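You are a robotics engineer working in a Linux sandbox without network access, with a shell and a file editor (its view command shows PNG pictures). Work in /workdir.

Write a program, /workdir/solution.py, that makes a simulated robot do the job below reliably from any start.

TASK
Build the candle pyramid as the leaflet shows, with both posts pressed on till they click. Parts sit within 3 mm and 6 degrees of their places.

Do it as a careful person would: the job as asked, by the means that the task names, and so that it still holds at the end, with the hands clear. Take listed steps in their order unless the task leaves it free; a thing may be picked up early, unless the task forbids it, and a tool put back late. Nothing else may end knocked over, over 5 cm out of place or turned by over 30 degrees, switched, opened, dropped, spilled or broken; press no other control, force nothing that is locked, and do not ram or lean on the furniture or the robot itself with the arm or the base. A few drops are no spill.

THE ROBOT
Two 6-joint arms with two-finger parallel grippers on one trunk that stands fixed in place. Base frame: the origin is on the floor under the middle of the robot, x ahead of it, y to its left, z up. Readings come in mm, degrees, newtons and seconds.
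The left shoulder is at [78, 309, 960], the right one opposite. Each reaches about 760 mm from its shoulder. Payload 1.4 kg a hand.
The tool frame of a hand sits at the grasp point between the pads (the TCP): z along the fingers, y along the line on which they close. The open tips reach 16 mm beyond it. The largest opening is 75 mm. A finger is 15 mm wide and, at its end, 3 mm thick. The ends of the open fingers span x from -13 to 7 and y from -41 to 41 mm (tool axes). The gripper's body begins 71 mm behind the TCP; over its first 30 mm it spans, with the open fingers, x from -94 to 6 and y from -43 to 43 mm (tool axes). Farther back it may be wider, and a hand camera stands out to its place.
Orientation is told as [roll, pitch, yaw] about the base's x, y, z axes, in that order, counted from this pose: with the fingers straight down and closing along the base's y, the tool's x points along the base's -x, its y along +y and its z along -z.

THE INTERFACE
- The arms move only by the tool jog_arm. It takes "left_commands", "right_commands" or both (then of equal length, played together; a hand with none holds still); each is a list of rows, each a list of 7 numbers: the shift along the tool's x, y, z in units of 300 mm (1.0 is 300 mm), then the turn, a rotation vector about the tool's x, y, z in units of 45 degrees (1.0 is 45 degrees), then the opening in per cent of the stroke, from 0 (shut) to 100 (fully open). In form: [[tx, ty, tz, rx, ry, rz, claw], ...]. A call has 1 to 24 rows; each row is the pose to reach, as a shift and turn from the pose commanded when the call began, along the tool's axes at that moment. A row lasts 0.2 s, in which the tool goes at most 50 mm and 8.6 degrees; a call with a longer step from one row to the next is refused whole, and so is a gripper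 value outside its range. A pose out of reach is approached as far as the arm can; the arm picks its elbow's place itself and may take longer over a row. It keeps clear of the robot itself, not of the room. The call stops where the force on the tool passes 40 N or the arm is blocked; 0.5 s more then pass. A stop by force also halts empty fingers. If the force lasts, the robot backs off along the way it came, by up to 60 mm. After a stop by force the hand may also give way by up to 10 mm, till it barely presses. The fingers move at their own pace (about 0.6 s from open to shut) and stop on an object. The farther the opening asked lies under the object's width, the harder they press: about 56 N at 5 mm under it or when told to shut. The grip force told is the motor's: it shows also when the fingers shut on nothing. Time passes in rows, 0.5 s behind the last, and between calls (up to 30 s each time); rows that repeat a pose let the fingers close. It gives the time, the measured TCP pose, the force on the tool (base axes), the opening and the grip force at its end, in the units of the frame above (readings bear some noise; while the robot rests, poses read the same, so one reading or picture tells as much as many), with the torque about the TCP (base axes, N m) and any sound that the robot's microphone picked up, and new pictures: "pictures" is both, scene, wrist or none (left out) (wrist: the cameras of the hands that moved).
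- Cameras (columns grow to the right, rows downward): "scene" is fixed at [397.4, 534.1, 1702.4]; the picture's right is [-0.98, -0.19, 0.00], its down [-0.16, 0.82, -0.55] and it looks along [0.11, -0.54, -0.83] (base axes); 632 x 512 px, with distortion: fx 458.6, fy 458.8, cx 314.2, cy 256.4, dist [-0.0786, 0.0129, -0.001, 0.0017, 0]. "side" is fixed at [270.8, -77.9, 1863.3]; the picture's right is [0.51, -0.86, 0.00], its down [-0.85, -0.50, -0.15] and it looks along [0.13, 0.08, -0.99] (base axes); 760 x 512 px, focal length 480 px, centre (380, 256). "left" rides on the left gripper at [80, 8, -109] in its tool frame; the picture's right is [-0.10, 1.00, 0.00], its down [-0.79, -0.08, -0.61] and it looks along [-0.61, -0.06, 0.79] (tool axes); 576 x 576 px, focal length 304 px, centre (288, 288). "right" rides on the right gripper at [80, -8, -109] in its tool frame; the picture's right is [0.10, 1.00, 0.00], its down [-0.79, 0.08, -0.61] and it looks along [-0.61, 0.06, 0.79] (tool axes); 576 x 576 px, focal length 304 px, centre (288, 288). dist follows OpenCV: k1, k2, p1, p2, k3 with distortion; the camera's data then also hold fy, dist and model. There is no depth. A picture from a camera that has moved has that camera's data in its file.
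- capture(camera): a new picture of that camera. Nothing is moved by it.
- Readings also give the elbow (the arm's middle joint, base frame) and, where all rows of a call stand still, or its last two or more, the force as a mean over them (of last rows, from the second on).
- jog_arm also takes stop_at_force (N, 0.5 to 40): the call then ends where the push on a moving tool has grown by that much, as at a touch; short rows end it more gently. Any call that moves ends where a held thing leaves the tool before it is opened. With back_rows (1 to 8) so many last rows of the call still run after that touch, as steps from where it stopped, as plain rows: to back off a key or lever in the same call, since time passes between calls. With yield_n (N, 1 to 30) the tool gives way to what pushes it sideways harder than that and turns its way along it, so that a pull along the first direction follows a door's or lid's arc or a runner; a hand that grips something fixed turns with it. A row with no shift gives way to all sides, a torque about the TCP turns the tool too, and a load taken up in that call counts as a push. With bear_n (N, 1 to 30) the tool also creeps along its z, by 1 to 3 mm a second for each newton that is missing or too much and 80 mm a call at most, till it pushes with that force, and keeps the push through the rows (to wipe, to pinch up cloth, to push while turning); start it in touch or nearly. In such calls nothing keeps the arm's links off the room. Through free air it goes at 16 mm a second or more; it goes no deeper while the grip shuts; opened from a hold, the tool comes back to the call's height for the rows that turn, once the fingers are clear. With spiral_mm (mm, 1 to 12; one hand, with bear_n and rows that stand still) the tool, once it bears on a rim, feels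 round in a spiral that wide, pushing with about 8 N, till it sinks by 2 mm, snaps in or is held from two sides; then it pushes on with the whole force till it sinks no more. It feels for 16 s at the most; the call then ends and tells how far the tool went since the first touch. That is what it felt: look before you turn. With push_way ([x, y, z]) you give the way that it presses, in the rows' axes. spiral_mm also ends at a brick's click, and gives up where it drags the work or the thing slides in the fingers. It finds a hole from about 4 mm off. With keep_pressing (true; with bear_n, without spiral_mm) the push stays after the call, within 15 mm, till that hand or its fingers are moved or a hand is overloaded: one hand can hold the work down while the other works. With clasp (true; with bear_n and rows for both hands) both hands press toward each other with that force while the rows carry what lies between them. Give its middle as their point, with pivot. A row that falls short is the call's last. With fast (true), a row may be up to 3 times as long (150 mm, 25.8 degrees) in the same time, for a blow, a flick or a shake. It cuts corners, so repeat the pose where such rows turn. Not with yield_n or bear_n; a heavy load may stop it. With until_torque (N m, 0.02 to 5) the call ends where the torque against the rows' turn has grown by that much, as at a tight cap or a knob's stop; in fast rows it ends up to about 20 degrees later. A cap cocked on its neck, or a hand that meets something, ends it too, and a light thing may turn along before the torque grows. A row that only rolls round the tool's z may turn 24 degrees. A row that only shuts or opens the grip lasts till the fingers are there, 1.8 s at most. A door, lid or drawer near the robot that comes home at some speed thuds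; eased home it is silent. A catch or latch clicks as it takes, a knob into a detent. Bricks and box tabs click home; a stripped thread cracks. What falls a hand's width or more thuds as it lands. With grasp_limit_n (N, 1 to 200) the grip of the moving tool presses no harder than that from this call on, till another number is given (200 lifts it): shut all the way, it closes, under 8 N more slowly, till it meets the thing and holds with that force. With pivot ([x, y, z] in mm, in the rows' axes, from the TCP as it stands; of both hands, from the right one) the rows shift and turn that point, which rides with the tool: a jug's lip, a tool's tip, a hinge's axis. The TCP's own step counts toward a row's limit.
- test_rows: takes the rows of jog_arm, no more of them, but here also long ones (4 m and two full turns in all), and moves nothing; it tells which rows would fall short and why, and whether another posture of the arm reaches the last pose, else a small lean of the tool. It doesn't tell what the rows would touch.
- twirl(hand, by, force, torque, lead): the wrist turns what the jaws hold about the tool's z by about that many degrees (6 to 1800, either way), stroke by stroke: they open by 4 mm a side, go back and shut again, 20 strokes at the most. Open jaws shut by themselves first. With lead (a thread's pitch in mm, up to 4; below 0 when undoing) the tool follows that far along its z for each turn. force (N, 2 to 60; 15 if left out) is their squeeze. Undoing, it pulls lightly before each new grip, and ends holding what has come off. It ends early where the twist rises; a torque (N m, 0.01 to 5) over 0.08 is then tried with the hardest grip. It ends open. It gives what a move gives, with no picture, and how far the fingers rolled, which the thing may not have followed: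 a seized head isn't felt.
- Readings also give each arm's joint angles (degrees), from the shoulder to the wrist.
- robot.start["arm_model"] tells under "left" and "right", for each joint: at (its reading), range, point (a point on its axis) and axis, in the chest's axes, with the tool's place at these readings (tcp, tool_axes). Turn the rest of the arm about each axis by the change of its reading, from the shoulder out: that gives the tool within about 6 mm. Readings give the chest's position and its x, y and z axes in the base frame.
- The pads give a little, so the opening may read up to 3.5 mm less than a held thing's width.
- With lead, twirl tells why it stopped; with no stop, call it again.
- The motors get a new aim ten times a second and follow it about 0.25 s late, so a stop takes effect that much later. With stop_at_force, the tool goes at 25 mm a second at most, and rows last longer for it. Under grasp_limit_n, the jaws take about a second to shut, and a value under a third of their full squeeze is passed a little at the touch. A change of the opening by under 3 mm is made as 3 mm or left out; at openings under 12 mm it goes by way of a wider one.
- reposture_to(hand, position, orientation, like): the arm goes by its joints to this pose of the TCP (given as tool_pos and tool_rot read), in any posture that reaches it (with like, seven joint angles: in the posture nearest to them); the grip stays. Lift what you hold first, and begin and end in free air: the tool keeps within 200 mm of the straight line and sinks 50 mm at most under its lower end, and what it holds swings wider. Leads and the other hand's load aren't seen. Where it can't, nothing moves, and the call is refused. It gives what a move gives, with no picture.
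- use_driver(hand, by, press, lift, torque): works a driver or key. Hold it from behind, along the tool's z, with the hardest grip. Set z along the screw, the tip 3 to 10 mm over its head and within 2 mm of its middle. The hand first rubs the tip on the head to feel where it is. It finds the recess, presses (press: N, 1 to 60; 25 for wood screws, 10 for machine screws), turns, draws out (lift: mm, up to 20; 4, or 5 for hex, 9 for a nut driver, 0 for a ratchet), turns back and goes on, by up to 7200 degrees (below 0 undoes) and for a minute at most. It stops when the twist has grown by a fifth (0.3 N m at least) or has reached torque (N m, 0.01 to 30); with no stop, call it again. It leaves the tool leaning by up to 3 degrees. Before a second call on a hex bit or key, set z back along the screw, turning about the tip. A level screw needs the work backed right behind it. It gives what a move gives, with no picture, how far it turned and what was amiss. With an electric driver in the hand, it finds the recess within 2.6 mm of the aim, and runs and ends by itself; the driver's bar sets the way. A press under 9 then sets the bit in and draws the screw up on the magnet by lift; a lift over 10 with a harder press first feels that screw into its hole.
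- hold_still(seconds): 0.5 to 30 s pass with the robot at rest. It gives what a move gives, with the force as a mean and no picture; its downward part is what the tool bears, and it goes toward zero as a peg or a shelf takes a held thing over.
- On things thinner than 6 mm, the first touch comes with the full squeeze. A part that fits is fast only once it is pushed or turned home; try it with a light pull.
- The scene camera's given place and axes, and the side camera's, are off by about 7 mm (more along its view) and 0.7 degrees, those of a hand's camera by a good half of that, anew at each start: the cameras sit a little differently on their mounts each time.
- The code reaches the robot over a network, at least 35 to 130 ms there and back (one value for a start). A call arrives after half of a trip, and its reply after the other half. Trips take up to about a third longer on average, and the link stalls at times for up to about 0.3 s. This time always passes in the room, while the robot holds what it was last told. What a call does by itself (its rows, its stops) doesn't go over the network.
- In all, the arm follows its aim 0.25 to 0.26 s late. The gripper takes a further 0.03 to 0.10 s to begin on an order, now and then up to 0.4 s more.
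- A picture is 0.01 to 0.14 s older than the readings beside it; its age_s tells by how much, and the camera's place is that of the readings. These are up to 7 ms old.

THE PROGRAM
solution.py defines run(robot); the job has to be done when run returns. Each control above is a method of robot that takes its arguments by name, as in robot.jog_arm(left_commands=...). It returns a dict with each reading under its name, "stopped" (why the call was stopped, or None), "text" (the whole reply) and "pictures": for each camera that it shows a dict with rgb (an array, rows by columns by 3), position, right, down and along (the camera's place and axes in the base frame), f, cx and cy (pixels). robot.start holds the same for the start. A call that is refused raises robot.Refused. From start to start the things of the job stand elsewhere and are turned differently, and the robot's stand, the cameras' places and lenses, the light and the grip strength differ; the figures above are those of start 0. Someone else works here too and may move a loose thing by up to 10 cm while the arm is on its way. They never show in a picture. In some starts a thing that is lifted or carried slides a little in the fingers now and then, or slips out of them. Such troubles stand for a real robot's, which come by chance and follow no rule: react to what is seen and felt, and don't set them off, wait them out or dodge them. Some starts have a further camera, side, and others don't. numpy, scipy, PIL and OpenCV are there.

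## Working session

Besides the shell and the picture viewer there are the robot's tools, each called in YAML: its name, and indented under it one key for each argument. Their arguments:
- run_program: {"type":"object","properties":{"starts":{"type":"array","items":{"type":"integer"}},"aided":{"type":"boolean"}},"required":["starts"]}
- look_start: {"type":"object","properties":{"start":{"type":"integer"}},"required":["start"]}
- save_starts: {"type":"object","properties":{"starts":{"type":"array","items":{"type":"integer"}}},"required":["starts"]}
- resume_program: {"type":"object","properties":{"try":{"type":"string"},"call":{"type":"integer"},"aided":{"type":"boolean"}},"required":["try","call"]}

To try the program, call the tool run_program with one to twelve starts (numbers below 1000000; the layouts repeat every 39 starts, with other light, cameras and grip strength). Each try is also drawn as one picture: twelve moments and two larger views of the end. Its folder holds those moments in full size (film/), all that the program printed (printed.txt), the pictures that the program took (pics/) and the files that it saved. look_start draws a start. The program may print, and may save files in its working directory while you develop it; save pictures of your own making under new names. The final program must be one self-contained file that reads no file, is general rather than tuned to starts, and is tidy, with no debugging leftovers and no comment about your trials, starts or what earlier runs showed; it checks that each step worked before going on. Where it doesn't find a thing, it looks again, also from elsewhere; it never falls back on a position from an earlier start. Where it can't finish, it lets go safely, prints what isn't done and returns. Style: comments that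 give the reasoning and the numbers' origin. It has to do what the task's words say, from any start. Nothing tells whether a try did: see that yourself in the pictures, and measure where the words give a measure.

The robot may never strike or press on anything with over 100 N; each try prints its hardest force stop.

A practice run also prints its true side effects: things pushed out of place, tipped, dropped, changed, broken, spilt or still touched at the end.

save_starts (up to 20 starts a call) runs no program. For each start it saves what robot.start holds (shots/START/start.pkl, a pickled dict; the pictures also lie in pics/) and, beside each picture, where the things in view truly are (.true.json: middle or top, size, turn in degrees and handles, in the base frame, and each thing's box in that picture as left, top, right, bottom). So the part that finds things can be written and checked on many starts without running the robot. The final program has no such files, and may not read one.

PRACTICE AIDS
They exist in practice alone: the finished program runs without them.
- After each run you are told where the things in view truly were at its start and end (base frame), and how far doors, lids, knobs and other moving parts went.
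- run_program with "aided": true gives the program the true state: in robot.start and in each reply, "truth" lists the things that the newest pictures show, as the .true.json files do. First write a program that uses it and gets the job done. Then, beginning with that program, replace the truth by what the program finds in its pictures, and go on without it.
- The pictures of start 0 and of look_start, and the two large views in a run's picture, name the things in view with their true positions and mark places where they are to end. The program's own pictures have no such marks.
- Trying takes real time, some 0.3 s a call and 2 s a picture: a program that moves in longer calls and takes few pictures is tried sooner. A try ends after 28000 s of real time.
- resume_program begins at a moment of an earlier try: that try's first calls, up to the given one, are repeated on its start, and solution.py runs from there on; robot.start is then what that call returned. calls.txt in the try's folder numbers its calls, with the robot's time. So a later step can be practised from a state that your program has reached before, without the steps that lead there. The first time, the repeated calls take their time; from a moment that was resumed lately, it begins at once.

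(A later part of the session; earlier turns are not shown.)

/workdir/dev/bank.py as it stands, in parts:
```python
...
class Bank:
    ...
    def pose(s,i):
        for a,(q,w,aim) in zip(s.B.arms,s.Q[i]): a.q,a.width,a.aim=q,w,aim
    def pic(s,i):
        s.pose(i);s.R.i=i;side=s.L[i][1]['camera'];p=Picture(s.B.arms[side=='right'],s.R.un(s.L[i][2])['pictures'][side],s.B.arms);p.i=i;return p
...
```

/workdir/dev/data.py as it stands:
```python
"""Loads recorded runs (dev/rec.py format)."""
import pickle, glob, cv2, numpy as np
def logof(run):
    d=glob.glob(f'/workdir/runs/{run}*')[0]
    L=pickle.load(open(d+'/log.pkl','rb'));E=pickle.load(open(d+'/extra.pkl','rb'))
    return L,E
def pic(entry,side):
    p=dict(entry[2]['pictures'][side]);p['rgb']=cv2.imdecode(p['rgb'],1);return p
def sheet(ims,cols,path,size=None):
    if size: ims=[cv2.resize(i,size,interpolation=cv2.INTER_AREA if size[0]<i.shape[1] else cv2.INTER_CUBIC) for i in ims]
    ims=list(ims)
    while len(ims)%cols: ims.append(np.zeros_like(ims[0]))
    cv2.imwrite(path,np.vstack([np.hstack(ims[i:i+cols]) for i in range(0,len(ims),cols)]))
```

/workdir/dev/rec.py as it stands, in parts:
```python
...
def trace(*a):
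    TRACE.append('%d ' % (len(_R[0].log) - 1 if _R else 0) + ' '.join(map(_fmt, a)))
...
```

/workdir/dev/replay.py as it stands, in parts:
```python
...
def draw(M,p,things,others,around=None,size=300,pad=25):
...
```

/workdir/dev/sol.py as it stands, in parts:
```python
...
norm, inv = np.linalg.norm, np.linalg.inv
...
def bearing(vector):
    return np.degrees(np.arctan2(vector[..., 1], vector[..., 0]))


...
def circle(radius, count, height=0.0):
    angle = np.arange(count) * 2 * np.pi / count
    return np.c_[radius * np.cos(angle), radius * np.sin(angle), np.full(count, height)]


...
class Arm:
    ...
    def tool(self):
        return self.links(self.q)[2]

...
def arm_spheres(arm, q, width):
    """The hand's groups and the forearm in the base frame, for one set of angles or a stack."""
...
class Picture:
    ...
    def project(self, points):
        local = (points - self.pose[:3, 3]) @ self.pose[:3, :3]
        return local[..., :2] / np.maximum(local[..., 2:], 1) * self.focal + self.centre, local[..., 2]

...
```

View /workdir/v/x.png

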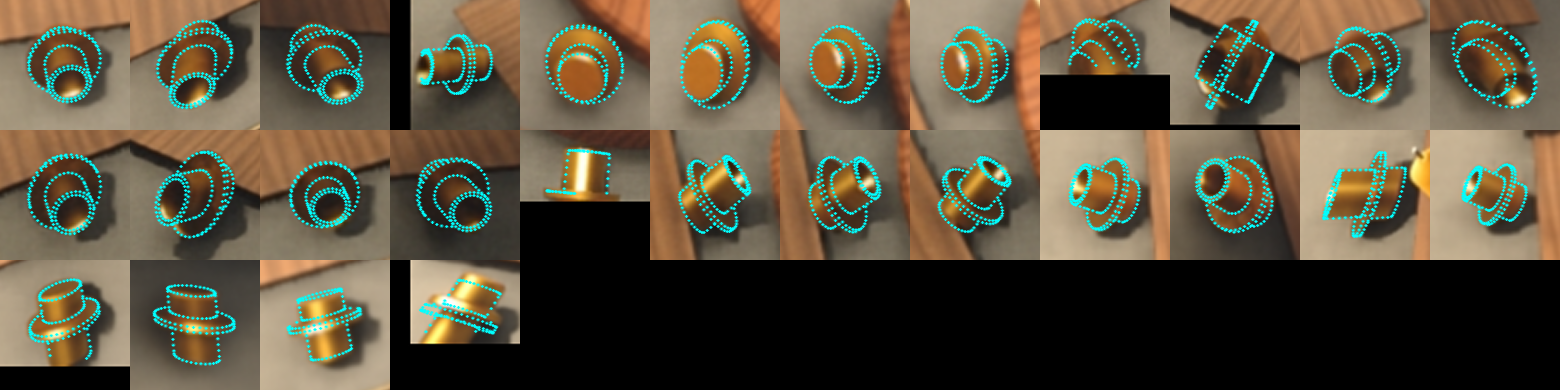

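```bash
cd /workdir/dev && cat > g2.py <<'E'
from bank import *
for st,c in ((84,311),(94,261),(94,342)):
    K=Bank(f'027_start{st}');n,k,r=K.L[c];print(st,c,[l for l in r['text'].split('\n') if 'reach' in l],len([v for v in k.values()][0]))
    a=K.B.arms['right_commands' in k];K.pose(c);print('  q',a.q,'flaws',a.flaws[:6],'tool',a.tool[:3,3],'read',r[a.side+'_tool_pos'],r[a.side+'_tool_rot'])
    class N:
        def links(s,q): return links(a.sign,q)
    for who,q in ((N(),a.q),(a,a.q)):
      print('  ',[round(float((np.hypot(np.maximum(c[:,0]-150,0),np.maximum(abs(c[:,2]-825)-27,0))-r_).min())) for c,r_ in arm_spheres(who,q,a.width)])
K=Bank('027_start94');ims=[]
for i in (82,156,260,389,K.caps[6],K.caps[7],K.caps[14],K.caps[15]):
    p=K.pic(i);im=draw(sol,p,[],[],None,400)[::-1,::-1].copy()
    for x,z,col in((150,852,(0,255,255)),(150,800,(0,255,0)),(170,852,(255,0,255))):
        u,d=p.project(np.c_[np.full(90,x),np.linspace(-445,445,90),np.full(90,z)])
        for v in u[d>20]*400/576: cv2.circle(im,tuple(np.clip(v,-99,999).astype(int)),1,col,-1)
    ims.append(im[::-1,::-1])
sheet(ims,4,'../v/x.png')
E
python g2.py
```

```text
84 311 ["right hand out of reach, approached as far as the arm can: row 1 (row 1: the arm would meet the robot's body; short by 5.0 mm and 1.0 degrees)"] 6
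  q [  69.5   43.    82.5   40.    81.1 -102.3] flaws [-1.8  0.1 -0.9  5.5 -0.1  1.3] tool [261.1 141.3 814.6] read [252.9, 167.1, 825.2] [-16.2, -5.3, 173.7]
   [27, 46, 41, 77, 135, 175, 111]
   [30, 46, 41, 78, 138, 174, 110]
94 261 ["left hand out of reach, approached as far as the arm can: row 1 (row 1: the arm would meet the robot's body; short by 8.0 mm and 2.0 degrees)"] 6
  q [ 50.   19.6 123.5  46.1  86.    4. ] flaws [-1.3 -0.2 -0.   2.3  1.2 -0.3] tool [193.6 135.  819.9] read [191.4, 120.8, 819.0] [-3.3, 9.5, -45.9]
   [51, 17, 46, 84, 74, 181, 115]
   [53, 19, 47, 85, 77, 181, 116]
94 342 ["left hand out of reach, approached as far as the arm can: row 22 (row 22: the arm would meet the robot's body; short by 6.0 mm and 4.0 degrees)"] 24
  q [ 57.7  30.6 107.2  51.5  82.9   4.8] flaws [-1.3 -0.2 -0.   2.3  1.2 -0.3] tool [195.1  64.3 817. ] read [190.0, 49.3, 817.5] [-6.3, 9.9, -52.8]
   [48, 17, 45, 81, 73, 178, 113]
   [53, 22, 47, 83, 75, 178, 114]
```

View /workdir/v/x.png

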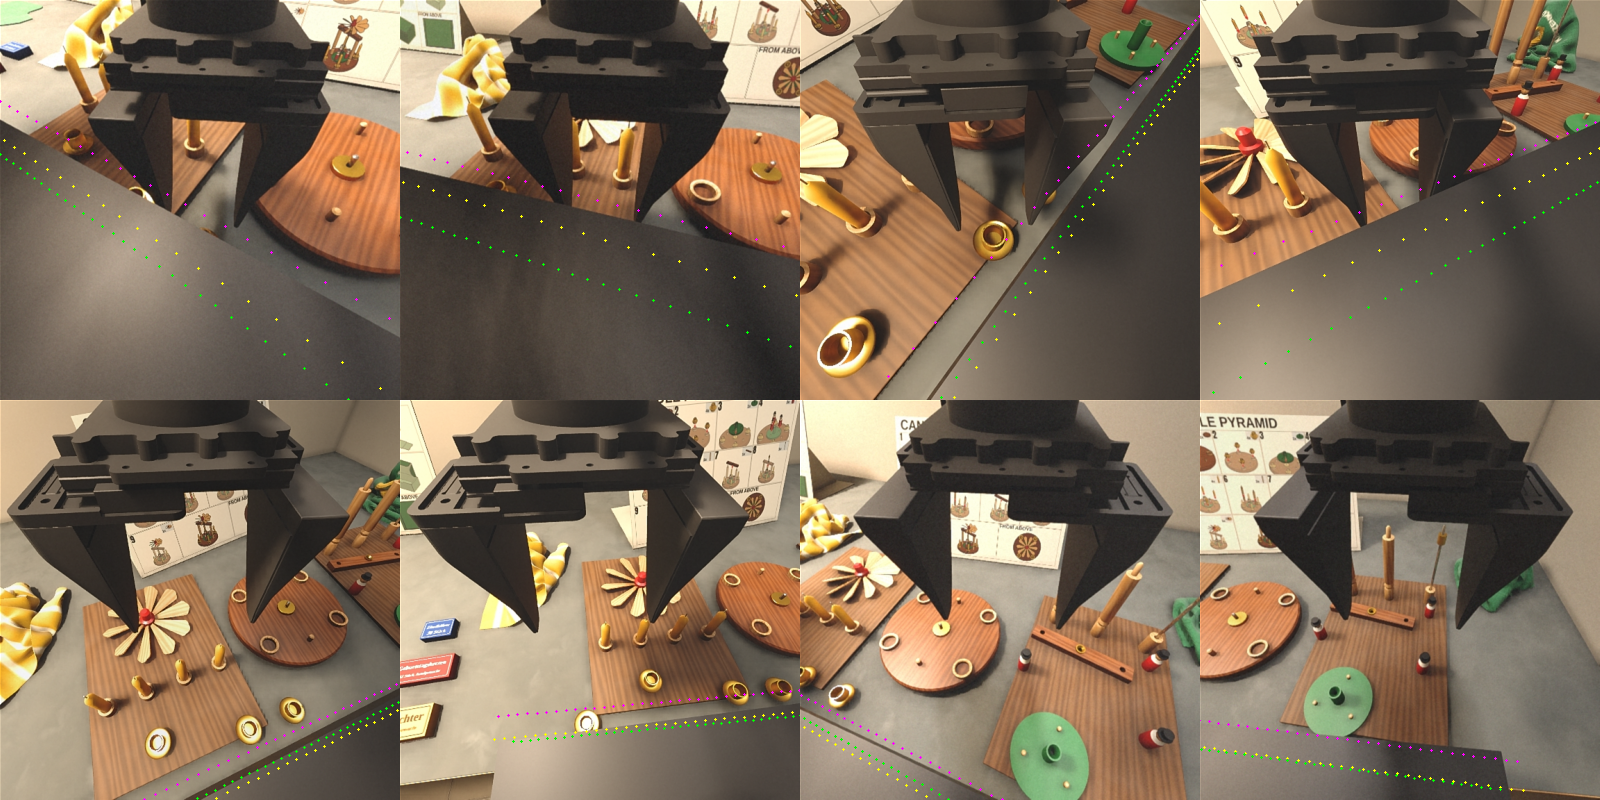

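```bash
cd /workdir/dev && cat > g3.py <<'E'
from bank import *
K=Bank('027_start94');A=[];b=[];print(K.G.round(2))
for i,pts in ((82,[(0,120),(400,335)]),(156,[(0,182),(400,262)]),(389,[(0,297),(400,122)]),(K.caps[6],[(190,395),(400,290)]),(K.caps[7],[(98,372),(400,305)]),(K.caps[15],[(0,320),(300,352)]),(260,[(122,400),(400,52)])):
    p=K.pic(i);T=inv(K.G)@p.pose
    for u in pts:
        v=(np.array([399-u[0],399-u[1]])*576/400-p.centre)/p.focal;d=T[:3,:3]@np.r_[v,1];n=np.array([d[2],-d[0]]);n/=norm(n);A.append(n);b.append(n@T[[0,2],3])
        s=(852-T[2,3])/d[2];print(i,T[:3,3].round(),(T[:3,3]+s*d).round())
A,b=np.array(A),np.array(b);x=np.linalg.lstsq(A,b)[0];print(x,(A@x-b).round(1))
for st in (81,84,94,97,110,115,116): K=Bank(f'027_start{st}');print(st,K.G[:2,3],round(bearing(K.G[:,0]),1),[a.flaws[:6] for a in K.B.arms])
E
python g3.py
```

```text
[[ 1.  -0.   0.  -0.6]
 [ 0.   1.   0.  -3.2]
 [ 0.   0.   1.   0. ]
 [ 0.   0.   0.   1. ]]
82 [134.  30. 930.] [166. 192. 852.]
82 [134.  30. 930.] [167. -21. 852.]
156 [111. 113. 929.] [158. 233. 852.]
156 [111. 113. 929.] [167.  47. 852.]
389 [119. 176. 921.] [169. 218. 852.]
389 [119. 176. 921.] [168. -11. 852.]
15 [ 188.  198. 1100.] [167. 223. 852.]
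15 [ 188.  198. 1100.] [163. -17. 852.]
17 [ 143.  335. 1097.] [140. 433. 852.]
17 [ 143.  335. 1097.] [160. 130. 852.]
34 [ 131. -333. 1094.] [ 166. -139.  852.]
34 [ 131. -333. 1094.] [ 161. -434.  852.]
260 [166. 176. 940.] [165. 209. 852.]
260 [166. 176. 940.] [149. -58. 852.]
[158.9 863.8] [  2.1   2.4  -6.9  -0.6   1.4   0.6   9.2   5.7 -19.1   0.7   4.9   0.2   6.2  -7.3]
81 [-8.3 -1.8] -0.0 [array([0.8, 0.4, 0.2, 0.7, 1.8, 0.9]), array([ 0.4,  0.7,  0. ,  1.6,  1.2, -3.5])]
84 [-12.    1.4] -1.4 [array([ 1.1, -0.4, -0.5,  1.6, -0.3,  0.6]), array([-1.8,  0.1, -0.9,  5.5, -0.1,  1.3])]
94 [-0.5 -3.2] 2.0 [array([-1.3, -0.2, -0. ,  2.3,  1.2, -0.3]), array([ 2.2,  0.3, -1.4, -1.2,  1.3,  1.1])]
97 [-3.   3.6] -1.5 [array([ 1. ,  0.3, -0.8, -0.1, -0.8, -0.8]), array([-1.5,  0.2, -0.1,  2.4, -0.3,  0.4])]
110 [ 1.9 -4.4] -1.3 [array([ 1.7, -0.6, -0.8, -2. , -0.6,  0.3]), array([-1.8, -0.1, -0.5,  2.1,  0.5, -0.4])]
115 [-0.1  2.7] 1.4 [array([-2.9,  0.4, -1.2,  3.7, -2.3, -1.2]), array([ 0.9, -0.2, -1.4, -0.9, -2.4, -0.7])]
116 [-3.5 -1.8] 0.7 [array([-0.3,  0.7, -0.7,  2.5,  1.5,  2.2]), array([-0.2, -0.2,  0.2, -0.1, -2.3, -2.4])]
```

```bash
cd /workdir && cat > dev/st.py <<'E'
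import sys,glob,re,numpy as np,collections
R=collections.defaultdict(list);V=lambda l:np.array(re.findall(r'\[(.*?)\]',l)[-1].split(),float)
for d in sorted(glob.glob(f'/workdir/runs/{sys.argv[1]}*/trace.txt')):
    s=d.split('start')[1].split('/')[0];kind=None;row=[];tries=0
    for l in open(d):
        w=l.split()
        if len(w)<2: continue
        if w[1]=='==':
            if tries: row.append(f'{kind[:2]}{tries}')
            kind=w[2];tries=0
        if w[1]=='relaxed': tries+=1
        if w[1]=='HITCH': row.append('H')
        if w[1]=='turn' and w[2]!='0': R['turn'].append(f'{s}:{w[0]} {w[2]} {w[3]}')
        if w[1]=='track':
            R['frame'].append(float(w[2]))
            if len(w)>3:
                R['held '+kind].append(float(w[3]));v=V(l)
                if np.linalg.norm(v[:3])>4.5 or np.linalg.norm(v[3:])>6: R['slide'].append(f'{s}:{w[0]} {kind} {v[:3].round()} {np.linalg.norm(v[3:]):.0f}')
        if w[1]=='at': R['at'].append(np.linalg.norm(V(l)[:3]))
        if w[1]=='sits': v=V(l);R['sits xy'].append(np.linalg.norm(v[:2]));R['sits z'].append(v[2]);R['sits lean'].append(float(w[-3]));R['sits score '+w[2]].append(float(w[-2]))
        if w[1]=='press' and 'snap' in l: R['snap'].append(f'{s}:{w[2]}')
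    print(s,*row)
for k,v in R.items(): print(k,len(v),'; '.join(v[:14]) if isinstance(v[0],str) else np.percentile(v,(0,5,50,95,100)).round(2))
E
python dev/st.py 027; grep -n -B7 -A3 "HITCH the left camera" runs/027_start116/trace.txt | cut -c1-110; grep -h "found" runs/027*/trace.txt | awk '{print $3, ($7>10?"lying":"up"), $8}' | sort | awk '{k=$1" "$2; if(!(k in m)){m[k]=$3}; n[k]++; x[k]=$3} END{for(k in m) print k,n[k],m[k],x[k]}'
```

```text
103
110 cu1 cu1 cu1 cu1 tu1 si1 si1 si1 ca1 ca1 ca1 ca1 po1
115 cu2 cu1 cu1 cu2 tu1 si1 si1 si1 ca1 ca1 ca1 ca1 po1
116 cu1 cu1 cu1 H H cu1 tu1 si1 H
81 cu1 cu1 cu1 H
84 cu1 cu1 H H H cu3 H H
94 H H H H cu1 H H
97 cu1 cu1 H cu1 H cu1 tu1 si1 si1 si1
at 50 [0.41 0.79 2.55 6.71 9.53]
frame 213 [0.42 0.47 0.62 0.73 0.77]
held cup 77 [0.35 0.39 0.51 0.61 0.64]
sits xy 47 [0.1  0.16 0.45 1.33 1.6 ]
sits z 47 [-0.9 -0.6  0.2  1.   1.2]
sits lean 47 [0.05 0.08 0.69 1.47 1.6 ]
sits score cup 23 [0.45 0.46 0.52 0.63 0.65]
held turntable 12 [0.56 0.56 0.61 0.66 0.67]
sits score turntable 4 [0.61 0.62 0.7  0.76 0.76]
held singer 30 [0.39 0.41 0.56 0.75 0.78]
sits score singer 10 [0.58 0.59 0.7  0.76 0.78]
held candle 24 [0.5  0.52 0.6  0.64 0.66]
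sits score candle 8 [0.49 0.5  0.64 0.72 0.72]
held post 6 [0.55 0.55 0.6  0.65 0.65]
snap 2 110:25; 115:14
sits score post 2 [0.64 0.64 0.66 0.67 0.67]
turn 1 115:377 3 0.06
187-430 == singer call 430
188-430 plan singer [489.9 -232.4 774.3] 0.62 0.41
189-430   right tilt 4.00 
190-435   locate [-0.4 -0.6 -0.0] 0.55
191-438   locate [0.5 0.3 -0.3] 0.50
192-439   at [-1.9 0.6 1.9 0.0 0.9 0.2]
193-440   width 17.80 18.20
194:447 HITCH the left camera finds no viewpoint
195-486   track 0.56
196-486   stock fan [-0.9 -2.2 1.0] 0.76 440
197-486   stock post [-0.1 0.4 -0.2] 0.60 904
bar up 7 0.60 0.83
spindle up 7 0.64 0.77
singer up 17 0.61 0.82
cup lying 10 0.36 0.66
singer lying 3 0.55 0.67
cup up 29 0.44 0.67
fan up 7 0.67 0.78
candle up 28 0.48 0.73
turntable up 7 0.57 0.80
post up 14 0.57 0.78
```

```bash
cd /workdir && wc -l src/*.py && cat src/10_poses.py src/20_arm.py
```

```text
   77 src/10_poses.py
  235 src/20_arm.py
  193 src/30_shapes.py
  150 src/40_vision.py
  162 src/50_finding.py
  291 src/60_bench.py
  138 src/70_plan.py
  277 src/80_job.py
  170 src/90_run.py
 1693 total
from contextlib import suppress
from copy import copy
from itertools import product

import cv2
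import numpy as np
from scipy.ndimage import distance_transform_edt
from scipy.optimize import least_squares
from scipy.sparse.csgraph import dijkstra
from scipy.spatial.distance import cdist
from scipy.spatial.transform import Rotation

# --------------------------------------------------------------------------------------------
# Poses are 4 x 4 matrices in mm; angles are in degrees. Most helpers also take stacks of them.
# --------------------------------------------------------------------------------------------

norm, inv = np.linalg.norm, np.linalg.inv


def shift(x=0.0, y=0.0, z=0.0):
    place = np.stack(np.broadcast_arrays(x, y, z), -1)
    pose = np.tile(np.eye(4), place.shape[:-1] + (1, 1))
    pose[..., :3, 3] = place
    return pose


def turn(axis, degrees):
    i, j = {"x": (1, 2), "y": (2, 0), "z": (0, 1)}[axis]
    angle = np.radians(degrees)
    pose = np.tile(np.eye(4), np.shape(angle) + (1, 1))
    pose[..., i, i] = pose[..., j, j] = np.cos(angle)
    pose[..., j, i], pose[..., i, j] = np.sin(angle), -np.sin(angle)
    return pose


def carry(pose, points):
    """Points given in the frame of a pose, in the frame that the pose is given in."""
    return np.asarray(points) @ np.swapaxes(pose[..., :3, :3], -1, -2) + (
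        pose[..., None, :3, 3] if pose.ndim > 2 else pose[:3, 3])


def nudged(pose, step, centre):
    """The pose after a shift (step[:3]) and a turn (rotation vector step[3:]) about a centre."""
    move = shift(*(centre + step[:3]))
    move[:3, :3] = Rotation.from_rotvec(step[3:], degrees=True).as_matrix()
    return move @ shift(*-centre) @ pose


def gap(start, end, centre):
    """The step that nudged() needs to get from one pose to another."""
    move = end @ inv(start)
    return np.r_[carry(move, centre) - centre,
                 Rotation.from_matrix(move[:3, :3]).as_rotvec(degrees=True)]


def bearing(vector):
    return np.degrees(np.arctan2(vector[..., 1], vector[..., 0]))


def lean(pose):
    """Angle between a pose's z axis and the vertical."""
    return np.degrees(np.arccos(np.clip(pose[..., 2, 2], -1, 1)))


def circle(radius, count, height=0.0):
    angle = np.arange(count) * 2 * np.pi / count
    return np.c_[radius * np.cos(angle), radius * np.sin(angle), np.full(count, height)]


FINGERS_DOWN = turn("y", 180)


def hand_pose(place, yaw, tilt):
    """A tool pose whose fingers close level and point ahead of straight down by tilt."""
    return shift(*place) @ turn("z", yaw) @ turn("y", -np.asarray(tilt)) @ FINGERS_DOWN


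# --------------------------------------------------------------------------------------------
# The arms
# --------------------------------------------------------------------------------------------

# Link lengths and joint ranges are those of robot.start["arm_model"]; the ranges are cut by the
# few degrees that an aim has to lie ahead of a joint, and so that the elbow never locks straight.
WRIST_TO_TOOL = turn("y", 90) @ shift(44, 0, 166.3)
UPPER_ARM, FOREARM = 264.0, np.hypot(245, 60)
LOWEST = np.array([-140, -80, 30, -84, 7, -113])
HIGHEST = np.array([165, 110, 168, 84, 173, 113])
# Per joint, in degrees: how far the aim must lead before friction lets the link go, and how far
# the motor, whose angle is what is read, runs ahead of the link in the gears' play.
FRICTION = np.array([0.5, 1.35, 1.1, 1.2, 0.92, 0.75])
BALANCE = np.array([0, -0.15, -0.4, 0, 0, 0])  # the middle of that band, against the arm's weight
PLAY = np.array([0.25, 0.08, 0.04, 0.06, 0.06, 0.08])
SAG = np.array([0.7, 0.35, 0.45])  # degrees that the lifting joints give with the arm stretched out
STIFFNESS = np.array([80, 80, 80, 10, 10, 10])  # N m per radian, from torque readings against lead
STROKE = 75.0
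# One stage of a run-in, about 8.5 mm down, and the joints that steer it: shoulder and wrist.
RUN_IN = np.array([0, 1.1, 0, -0.8, 0.6, 0.4])
SHOULDER, PLUMB, STEERING, TURNING = np.array([[0, 1, 0, 0, 0, 0], [0, 1, 0, 1, 0, 0],
                                               [0, 1, 0, 1, 1, 0], [0, 1, 0, 1, 1, 1]])


class Hitch(Exception):
    """A step did not work as planned; the caller may look again and try anew."""


def links(sign, q):
    """Poses of the elbow, the wrist and the tool; sign is 1 for the left arm, -1 for the right."""
    q = np.moveaxis(np.asarray(q, float), -1, 0)
    elbow = (shift(60, 300 * sign, 960) @ turn("z", -sign * q[0]) @ shift(20) @ turn("y", q[1])
             @ shift(z=UPPER_ARM) @ turn("y", q[2] - 90))
    wrist = elbow @ shift(245, 0, 60) @ turn("y", q[3])
    tool = wrist @ shift(74) @ turn("z", sign * (q[4] - 90)) @ turn("x", -sign * q[5])
    return elbow, wrist, tool @ WRIST_TO_TOOL


def angles(sign, tool):
    """The inverse of links(). A pose that is too far away yields a straight elbow."""
    flange = tool @ inv(WRIST_TO_TOOL)
    centre = flange[..., :3, 3] - [60, 300 * sign, 960]
    swing = bearing(centre)
    flange = turn("z", -swing) @ flange
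    pitch = np.arctan2(-flange[..., 2, 0], flange[..., 0, 0])
    sweep = np.degrees(np.arcsin(np.clip(flange[..., 1, 0], -1, 1)))
    rest = turn("z", -sweep) @ turn("y", -np.degrees(pitch)) @ flange
    roll = np.degrees(np.arctan2(rest[..., 2, 1], rest[..., 1, 1]))
    out = np.hypot(centre[..., 0], centre[..., 1]) - 20 - 74 * np.cos(pitch)
    up = centre[..., 2] + 74 * np.sin(pitch)
    bend = np.arccos(np.clip(
        (out ** 2 + up ** 2 - UPPER_ARM ** 2 - FOREARM ** 2) / (2 * UPPER_ARM * FOREARM), -1, 1))
    shoulder = np.degrees(np.arctan2(out, up) - np.arctan2(FOREARM * np.sin(bend),
                                                           UPPER_ARM + FOREARM * np.cos(bend)))
    elbow = np.degrees(bend + np.arctan2(60, 245))
    return np.stack([-sign * swing, shoulder, elbow, np.degrees(pitch) - shoulder - elbow + 90,
                     90 + sign * sweep, -sign * roll], -1)


def joint_errors(flaws, q):
    """How far the links truly stand from their readings: six zero errors, and a sag of the three
    lifting joints that grows with the reach of the weight they carry."""
    upper, fore, hand = np.moveaxis(np.radians(np.cumsum(q[..., 1:4], -1) - [0, 90, 90]), -1, 0)
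    hand = np.cos(hand) * (74 + 70 * np.sin(np.radians(q[..., 4])))
    fore = 1.25 * (245 * np.cos(fore) + 60 * np.sin(fore)) + hand
    upper = 1.6 * UPPER_ARM * np.sin(upper) + fore
    errors = flaws[:6] + np.zeros_like(q)
    errors[..., 1:4] += flaws[6:9] * np.stack([upper / 800, fore / 400, hand / 150], -1)
    return errors


class Arm:
    """One arm. Poses are true ones, as far as the calibration knows; q holds the links' angles as
    the robot counts them, and aim the angles that the motors were last told."""

    def __init__(self, robot, side):
        self.robot, self.side = robot, side
        self.sign = 1 if side == "left" else -1
        self.flaws, self.trunk = np.r_[np.zeros(6), SAG], np.eye(4)
        self.grey = np.array([0.05, -0.12])  # the table's usual hue, till it has been measured
        self.claw, self.sounds = 100.0, ""
        self.load = self.hold = self.grip = None  # what is held, how, and its pose in the tool frame
        self.note(robot.start, lost=True)
        self.mount = self.given_mount = (inv(links(self.sign, self.aim)[2])
                                         @ camera_pose(robot.start["pictures"][side]))

    def note(self, reply, lost=False):
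        """Takes in the readings. After a stop the robot's aim is lost; it lies near the pose."""
        roll, pitch, yaw = reply[self.side + "_tool_rot"]
        self.note_pose(shift(*reply[self.side + "_tool_pos"]) @ turn("z", yaw) @ turn("y", pitch)
                       @ turn("x", roll) @ FINGERS_DOWN, lost)
        self.width = reply[self.side + "_width"]
        self.sounds += reply.get("heard", "")

    def note_pose(self, read, lost=False):
        motors = angles(self.sign, read)
        if lost:
            self.aim = motors
        self.q = motors - PLAY * np.tanh((self.aim - motors) / 0.4)

    @property
    def tool(self):
        return self.links(self.q)[2]

    def links(self, q):
        return [self.trunk @ link for link in links(self.sign, q + joint_errors(self.flaws, q))]

    def angles(self, tool):
        """Angles that put the tool at a pose, and whether the joints allow them."""
        true = angles(self.sign, inv(self.trunk) @ tool)
        q = true - joint_errors(self.flaws, true - joint_errors(self.flaws, true))
        return q, ((q > LOWEST) & (q < HIGHEST)).all(-1) & (true[..., 2] > 20)

    def send(self, aims, **options):
        """Plays joint aims as rows, each counted from the aim at the start of its call."""
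        for first in range(0, len(aims), 24):
            batch = np.array(aims[first:first + 24])
            steps = inv(links(self.sign, self.aim)[2]) @ links(self.sign, batch)[2]
            turns = Rotation.from_matrix(steps[:, :3, :3]).as_rotvec(degrees=True)
            rows = np.c_[steps[:, :3, 3] / 300, turns / 45, np.full(len(batch), self.claw)]
            try:
                reply = self.robot.jog_arm(**{self.side + "_commands": rows.tolist()}, **options)
            except self.robot.Refused as refusal:
                raise Hitch(f"the {self.side} arm refused a move: {refusal}") from refusal
            self.aim = batch[-1]
            trouble = reply["stopped"] or ("out of reach" in reply["text"] and "out of reach")
            self.note(reply, lost=bool(trouble))
            if trouble:
                raise Hitch(f"the {self.side} arm stopped: {trouble}")

    def rows_between(self, start, end, pace):
        """Steps of at most pace mm; a degree counts as 5.5 mm, as in a row's limits. A long move
        starts and ends gently, so that the soft arm does not swing."""
        count = 1
        while True:
            parts = np.linspace(0, 1, count + 1)[:, None]
            path = start + (end - start) * (parts if count < 5 else np.sin(parts * np.pi / 2) ** 2)
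            tools = links(self.sign, path)[2]
            steps = inv(tools[:-1]) @ tools[1:]
            longest = max(norm(steps[:, :3, 3], axis=1).max(), 5.5 * np.degrees(
                Rotation.from_matrix(steps[:, :3, :3]).magnitude()).max())
            if longest <= pace:
                return list(path[1:])
            count = max(count + 1, int(count * longest / pace))

    def follow(self, path, pace=40, rest=0):
        """Moves the links through a list of angles, good to a few mm. Each joint's aim runs ahead
        by most of its friction; a slow move first waits for the joints that have to turn back."""
        aims, last, lead = [self.aim], self.q, self.aim - self.q
        for q in path:
            way = np.sign(q - last) * (abs(q - last) > 0.1)
            needed = 0.8 * way * FRICTION + BALANCE
            lead, before = np.where(way * (needed - lead) > 0, needed, lead), lead
            if pace < 20 and len(aims) == 1 and abs(lead - before).max() > 0.6:
                aims += self.rows_between(self.aim, last + lead, 40)
                aims.append(aims[-1])
            aims += self.rows_between(aims[-1], q + lead, pace)
            last = q
        self.send(aims[1:] + aims[-1:] * rest)

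    def line(self, goal):
        """Angles along the straight way to a pose, about 15 mm apart."""
        start = self.tool
        step = gap(start, goal, start[:3, 3])
        count = 1 + int(max(norm(step[:3]) / 15, norm(step[3:]) / 6))
        q = self.angles(np.array([nudged(start, step * part, start[:3, 3])
                                  for part in np.arange(1, count + 1) / count]))[0]
        # The planned limits leave a reserve, of which a correction may use a part.
        if (q < LOWEST - 3).any() or (q > HIGHEST + 3).any():
            raise Hitch(f"the {self.side} arm cannot reach along a line")
        return q

    def slide(self, goal, pace=10):
        self.follow(self.line(goal), pace)

    def relax(self):
        """Takes the strain off whatever the hand is holding."""
        self.send(self.rows_between(self.aim, self.q + BALANCE, 25))

    def rates(self, point):
        """Shift of a point (tool frame) and turn of the tool per degree of each joint."""
        tools = self.links(self.q + np.eye(7, 6, -1) / 100)[2]
        return np.transpose([gap(tools[0], t, carry(tools[0], point)) * 100 for t in tools[1:]])

    def before(self, goal, stages, steering=STEERING):
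        """The posture from which so many stages of descend() lead to a pose."""
        return self.angles(goal)[0] - stages * RUN_IN * steering

    def wind_up(self, goal, stages, steering):
        self.slide(self.links(self.before(goal, stages, steering))[2], 12)

    def descend(self, goal, point, stages=1, steering=STEERING, newtons=0):
        """Takes the next of the stages that bring a point (tool frame) to its place at a goal pose.

        A joint that turns back has to cross its friction band, whose width is known only to some
        mm at the tool, while one that goes on keeps its lead and follows within about 1 mm. So as
        few joints as possible steer, each in one direction, and the others are left at rest."""
        weights = np.array([1, 1, 1, 0, 0, 1.2 * steering[5]])  # a degree of yaw is 1.2 mm at a post
        rates = weights[:, None] * self.rates(point) * steering
        error = weights * gap(self.tool, goal, carry(self.tool, point))
        step = np.linalg.solve(rates.T @ rates + 0.06 * np.eye(6), rates.T @ error) / stages
        way = np.sign(step) * (abs(step) > 0.08)
        taut = way * (self.aim - self.q - BALANCE) / FRICTION
        lead = way * FRICTION * np.where((taut > 0.4) & (taut < 1.7), (1 + taut) / 2, 1) + BALANCE
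        self.send(np.linspace(self.aim, self.q + step + lead + self.strain(point, newtons), 5)[1:])

    def strain(self, point, newtons):
        """The leads with which a point (tool frame) pushes straight down. The joints are springs of
        unlike stiffness: an aim straight below would fold the wrist and shove the work away."""
        return np.degrees(np.degrees(-newtons * self.rates(point)[2] / 1000) / STIFFNESS)

    def press(self, point, newtons):
        """Pushes down for half a second. The robot ends a hard push as blocked, which does no harm."""
        rest = self.q + self.strain(point, 2)
        ramp = self.rows_between(rest, self.q + self.strain(point, newtons), 42)
        with suppress(Hitch):
            self.send([rest, *ramp, ramp[-1], ramp[-1], *ramp[-2::-1], rest])

    def set_width(self, width):
        self.claw = float(np.clip(width / STROKE * 100, 0, 100))
        self.send([self.aim])

    def squeeze(self, newtons):
        self.claw = 0.0
        self.send([self.aim] * 2, grasp_limit_n=newtons)


def camera_pose(picture):
    """The camera's pose: x to the picture's right, y down it, z along the view."""
    pose = shift(*picture["position"])
    pose[:3, :3] = Rotation.from_matrix(
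        np.transpose([picture["right"], picture["down"], picture["along"]])).as_matrix()
    return pose
```

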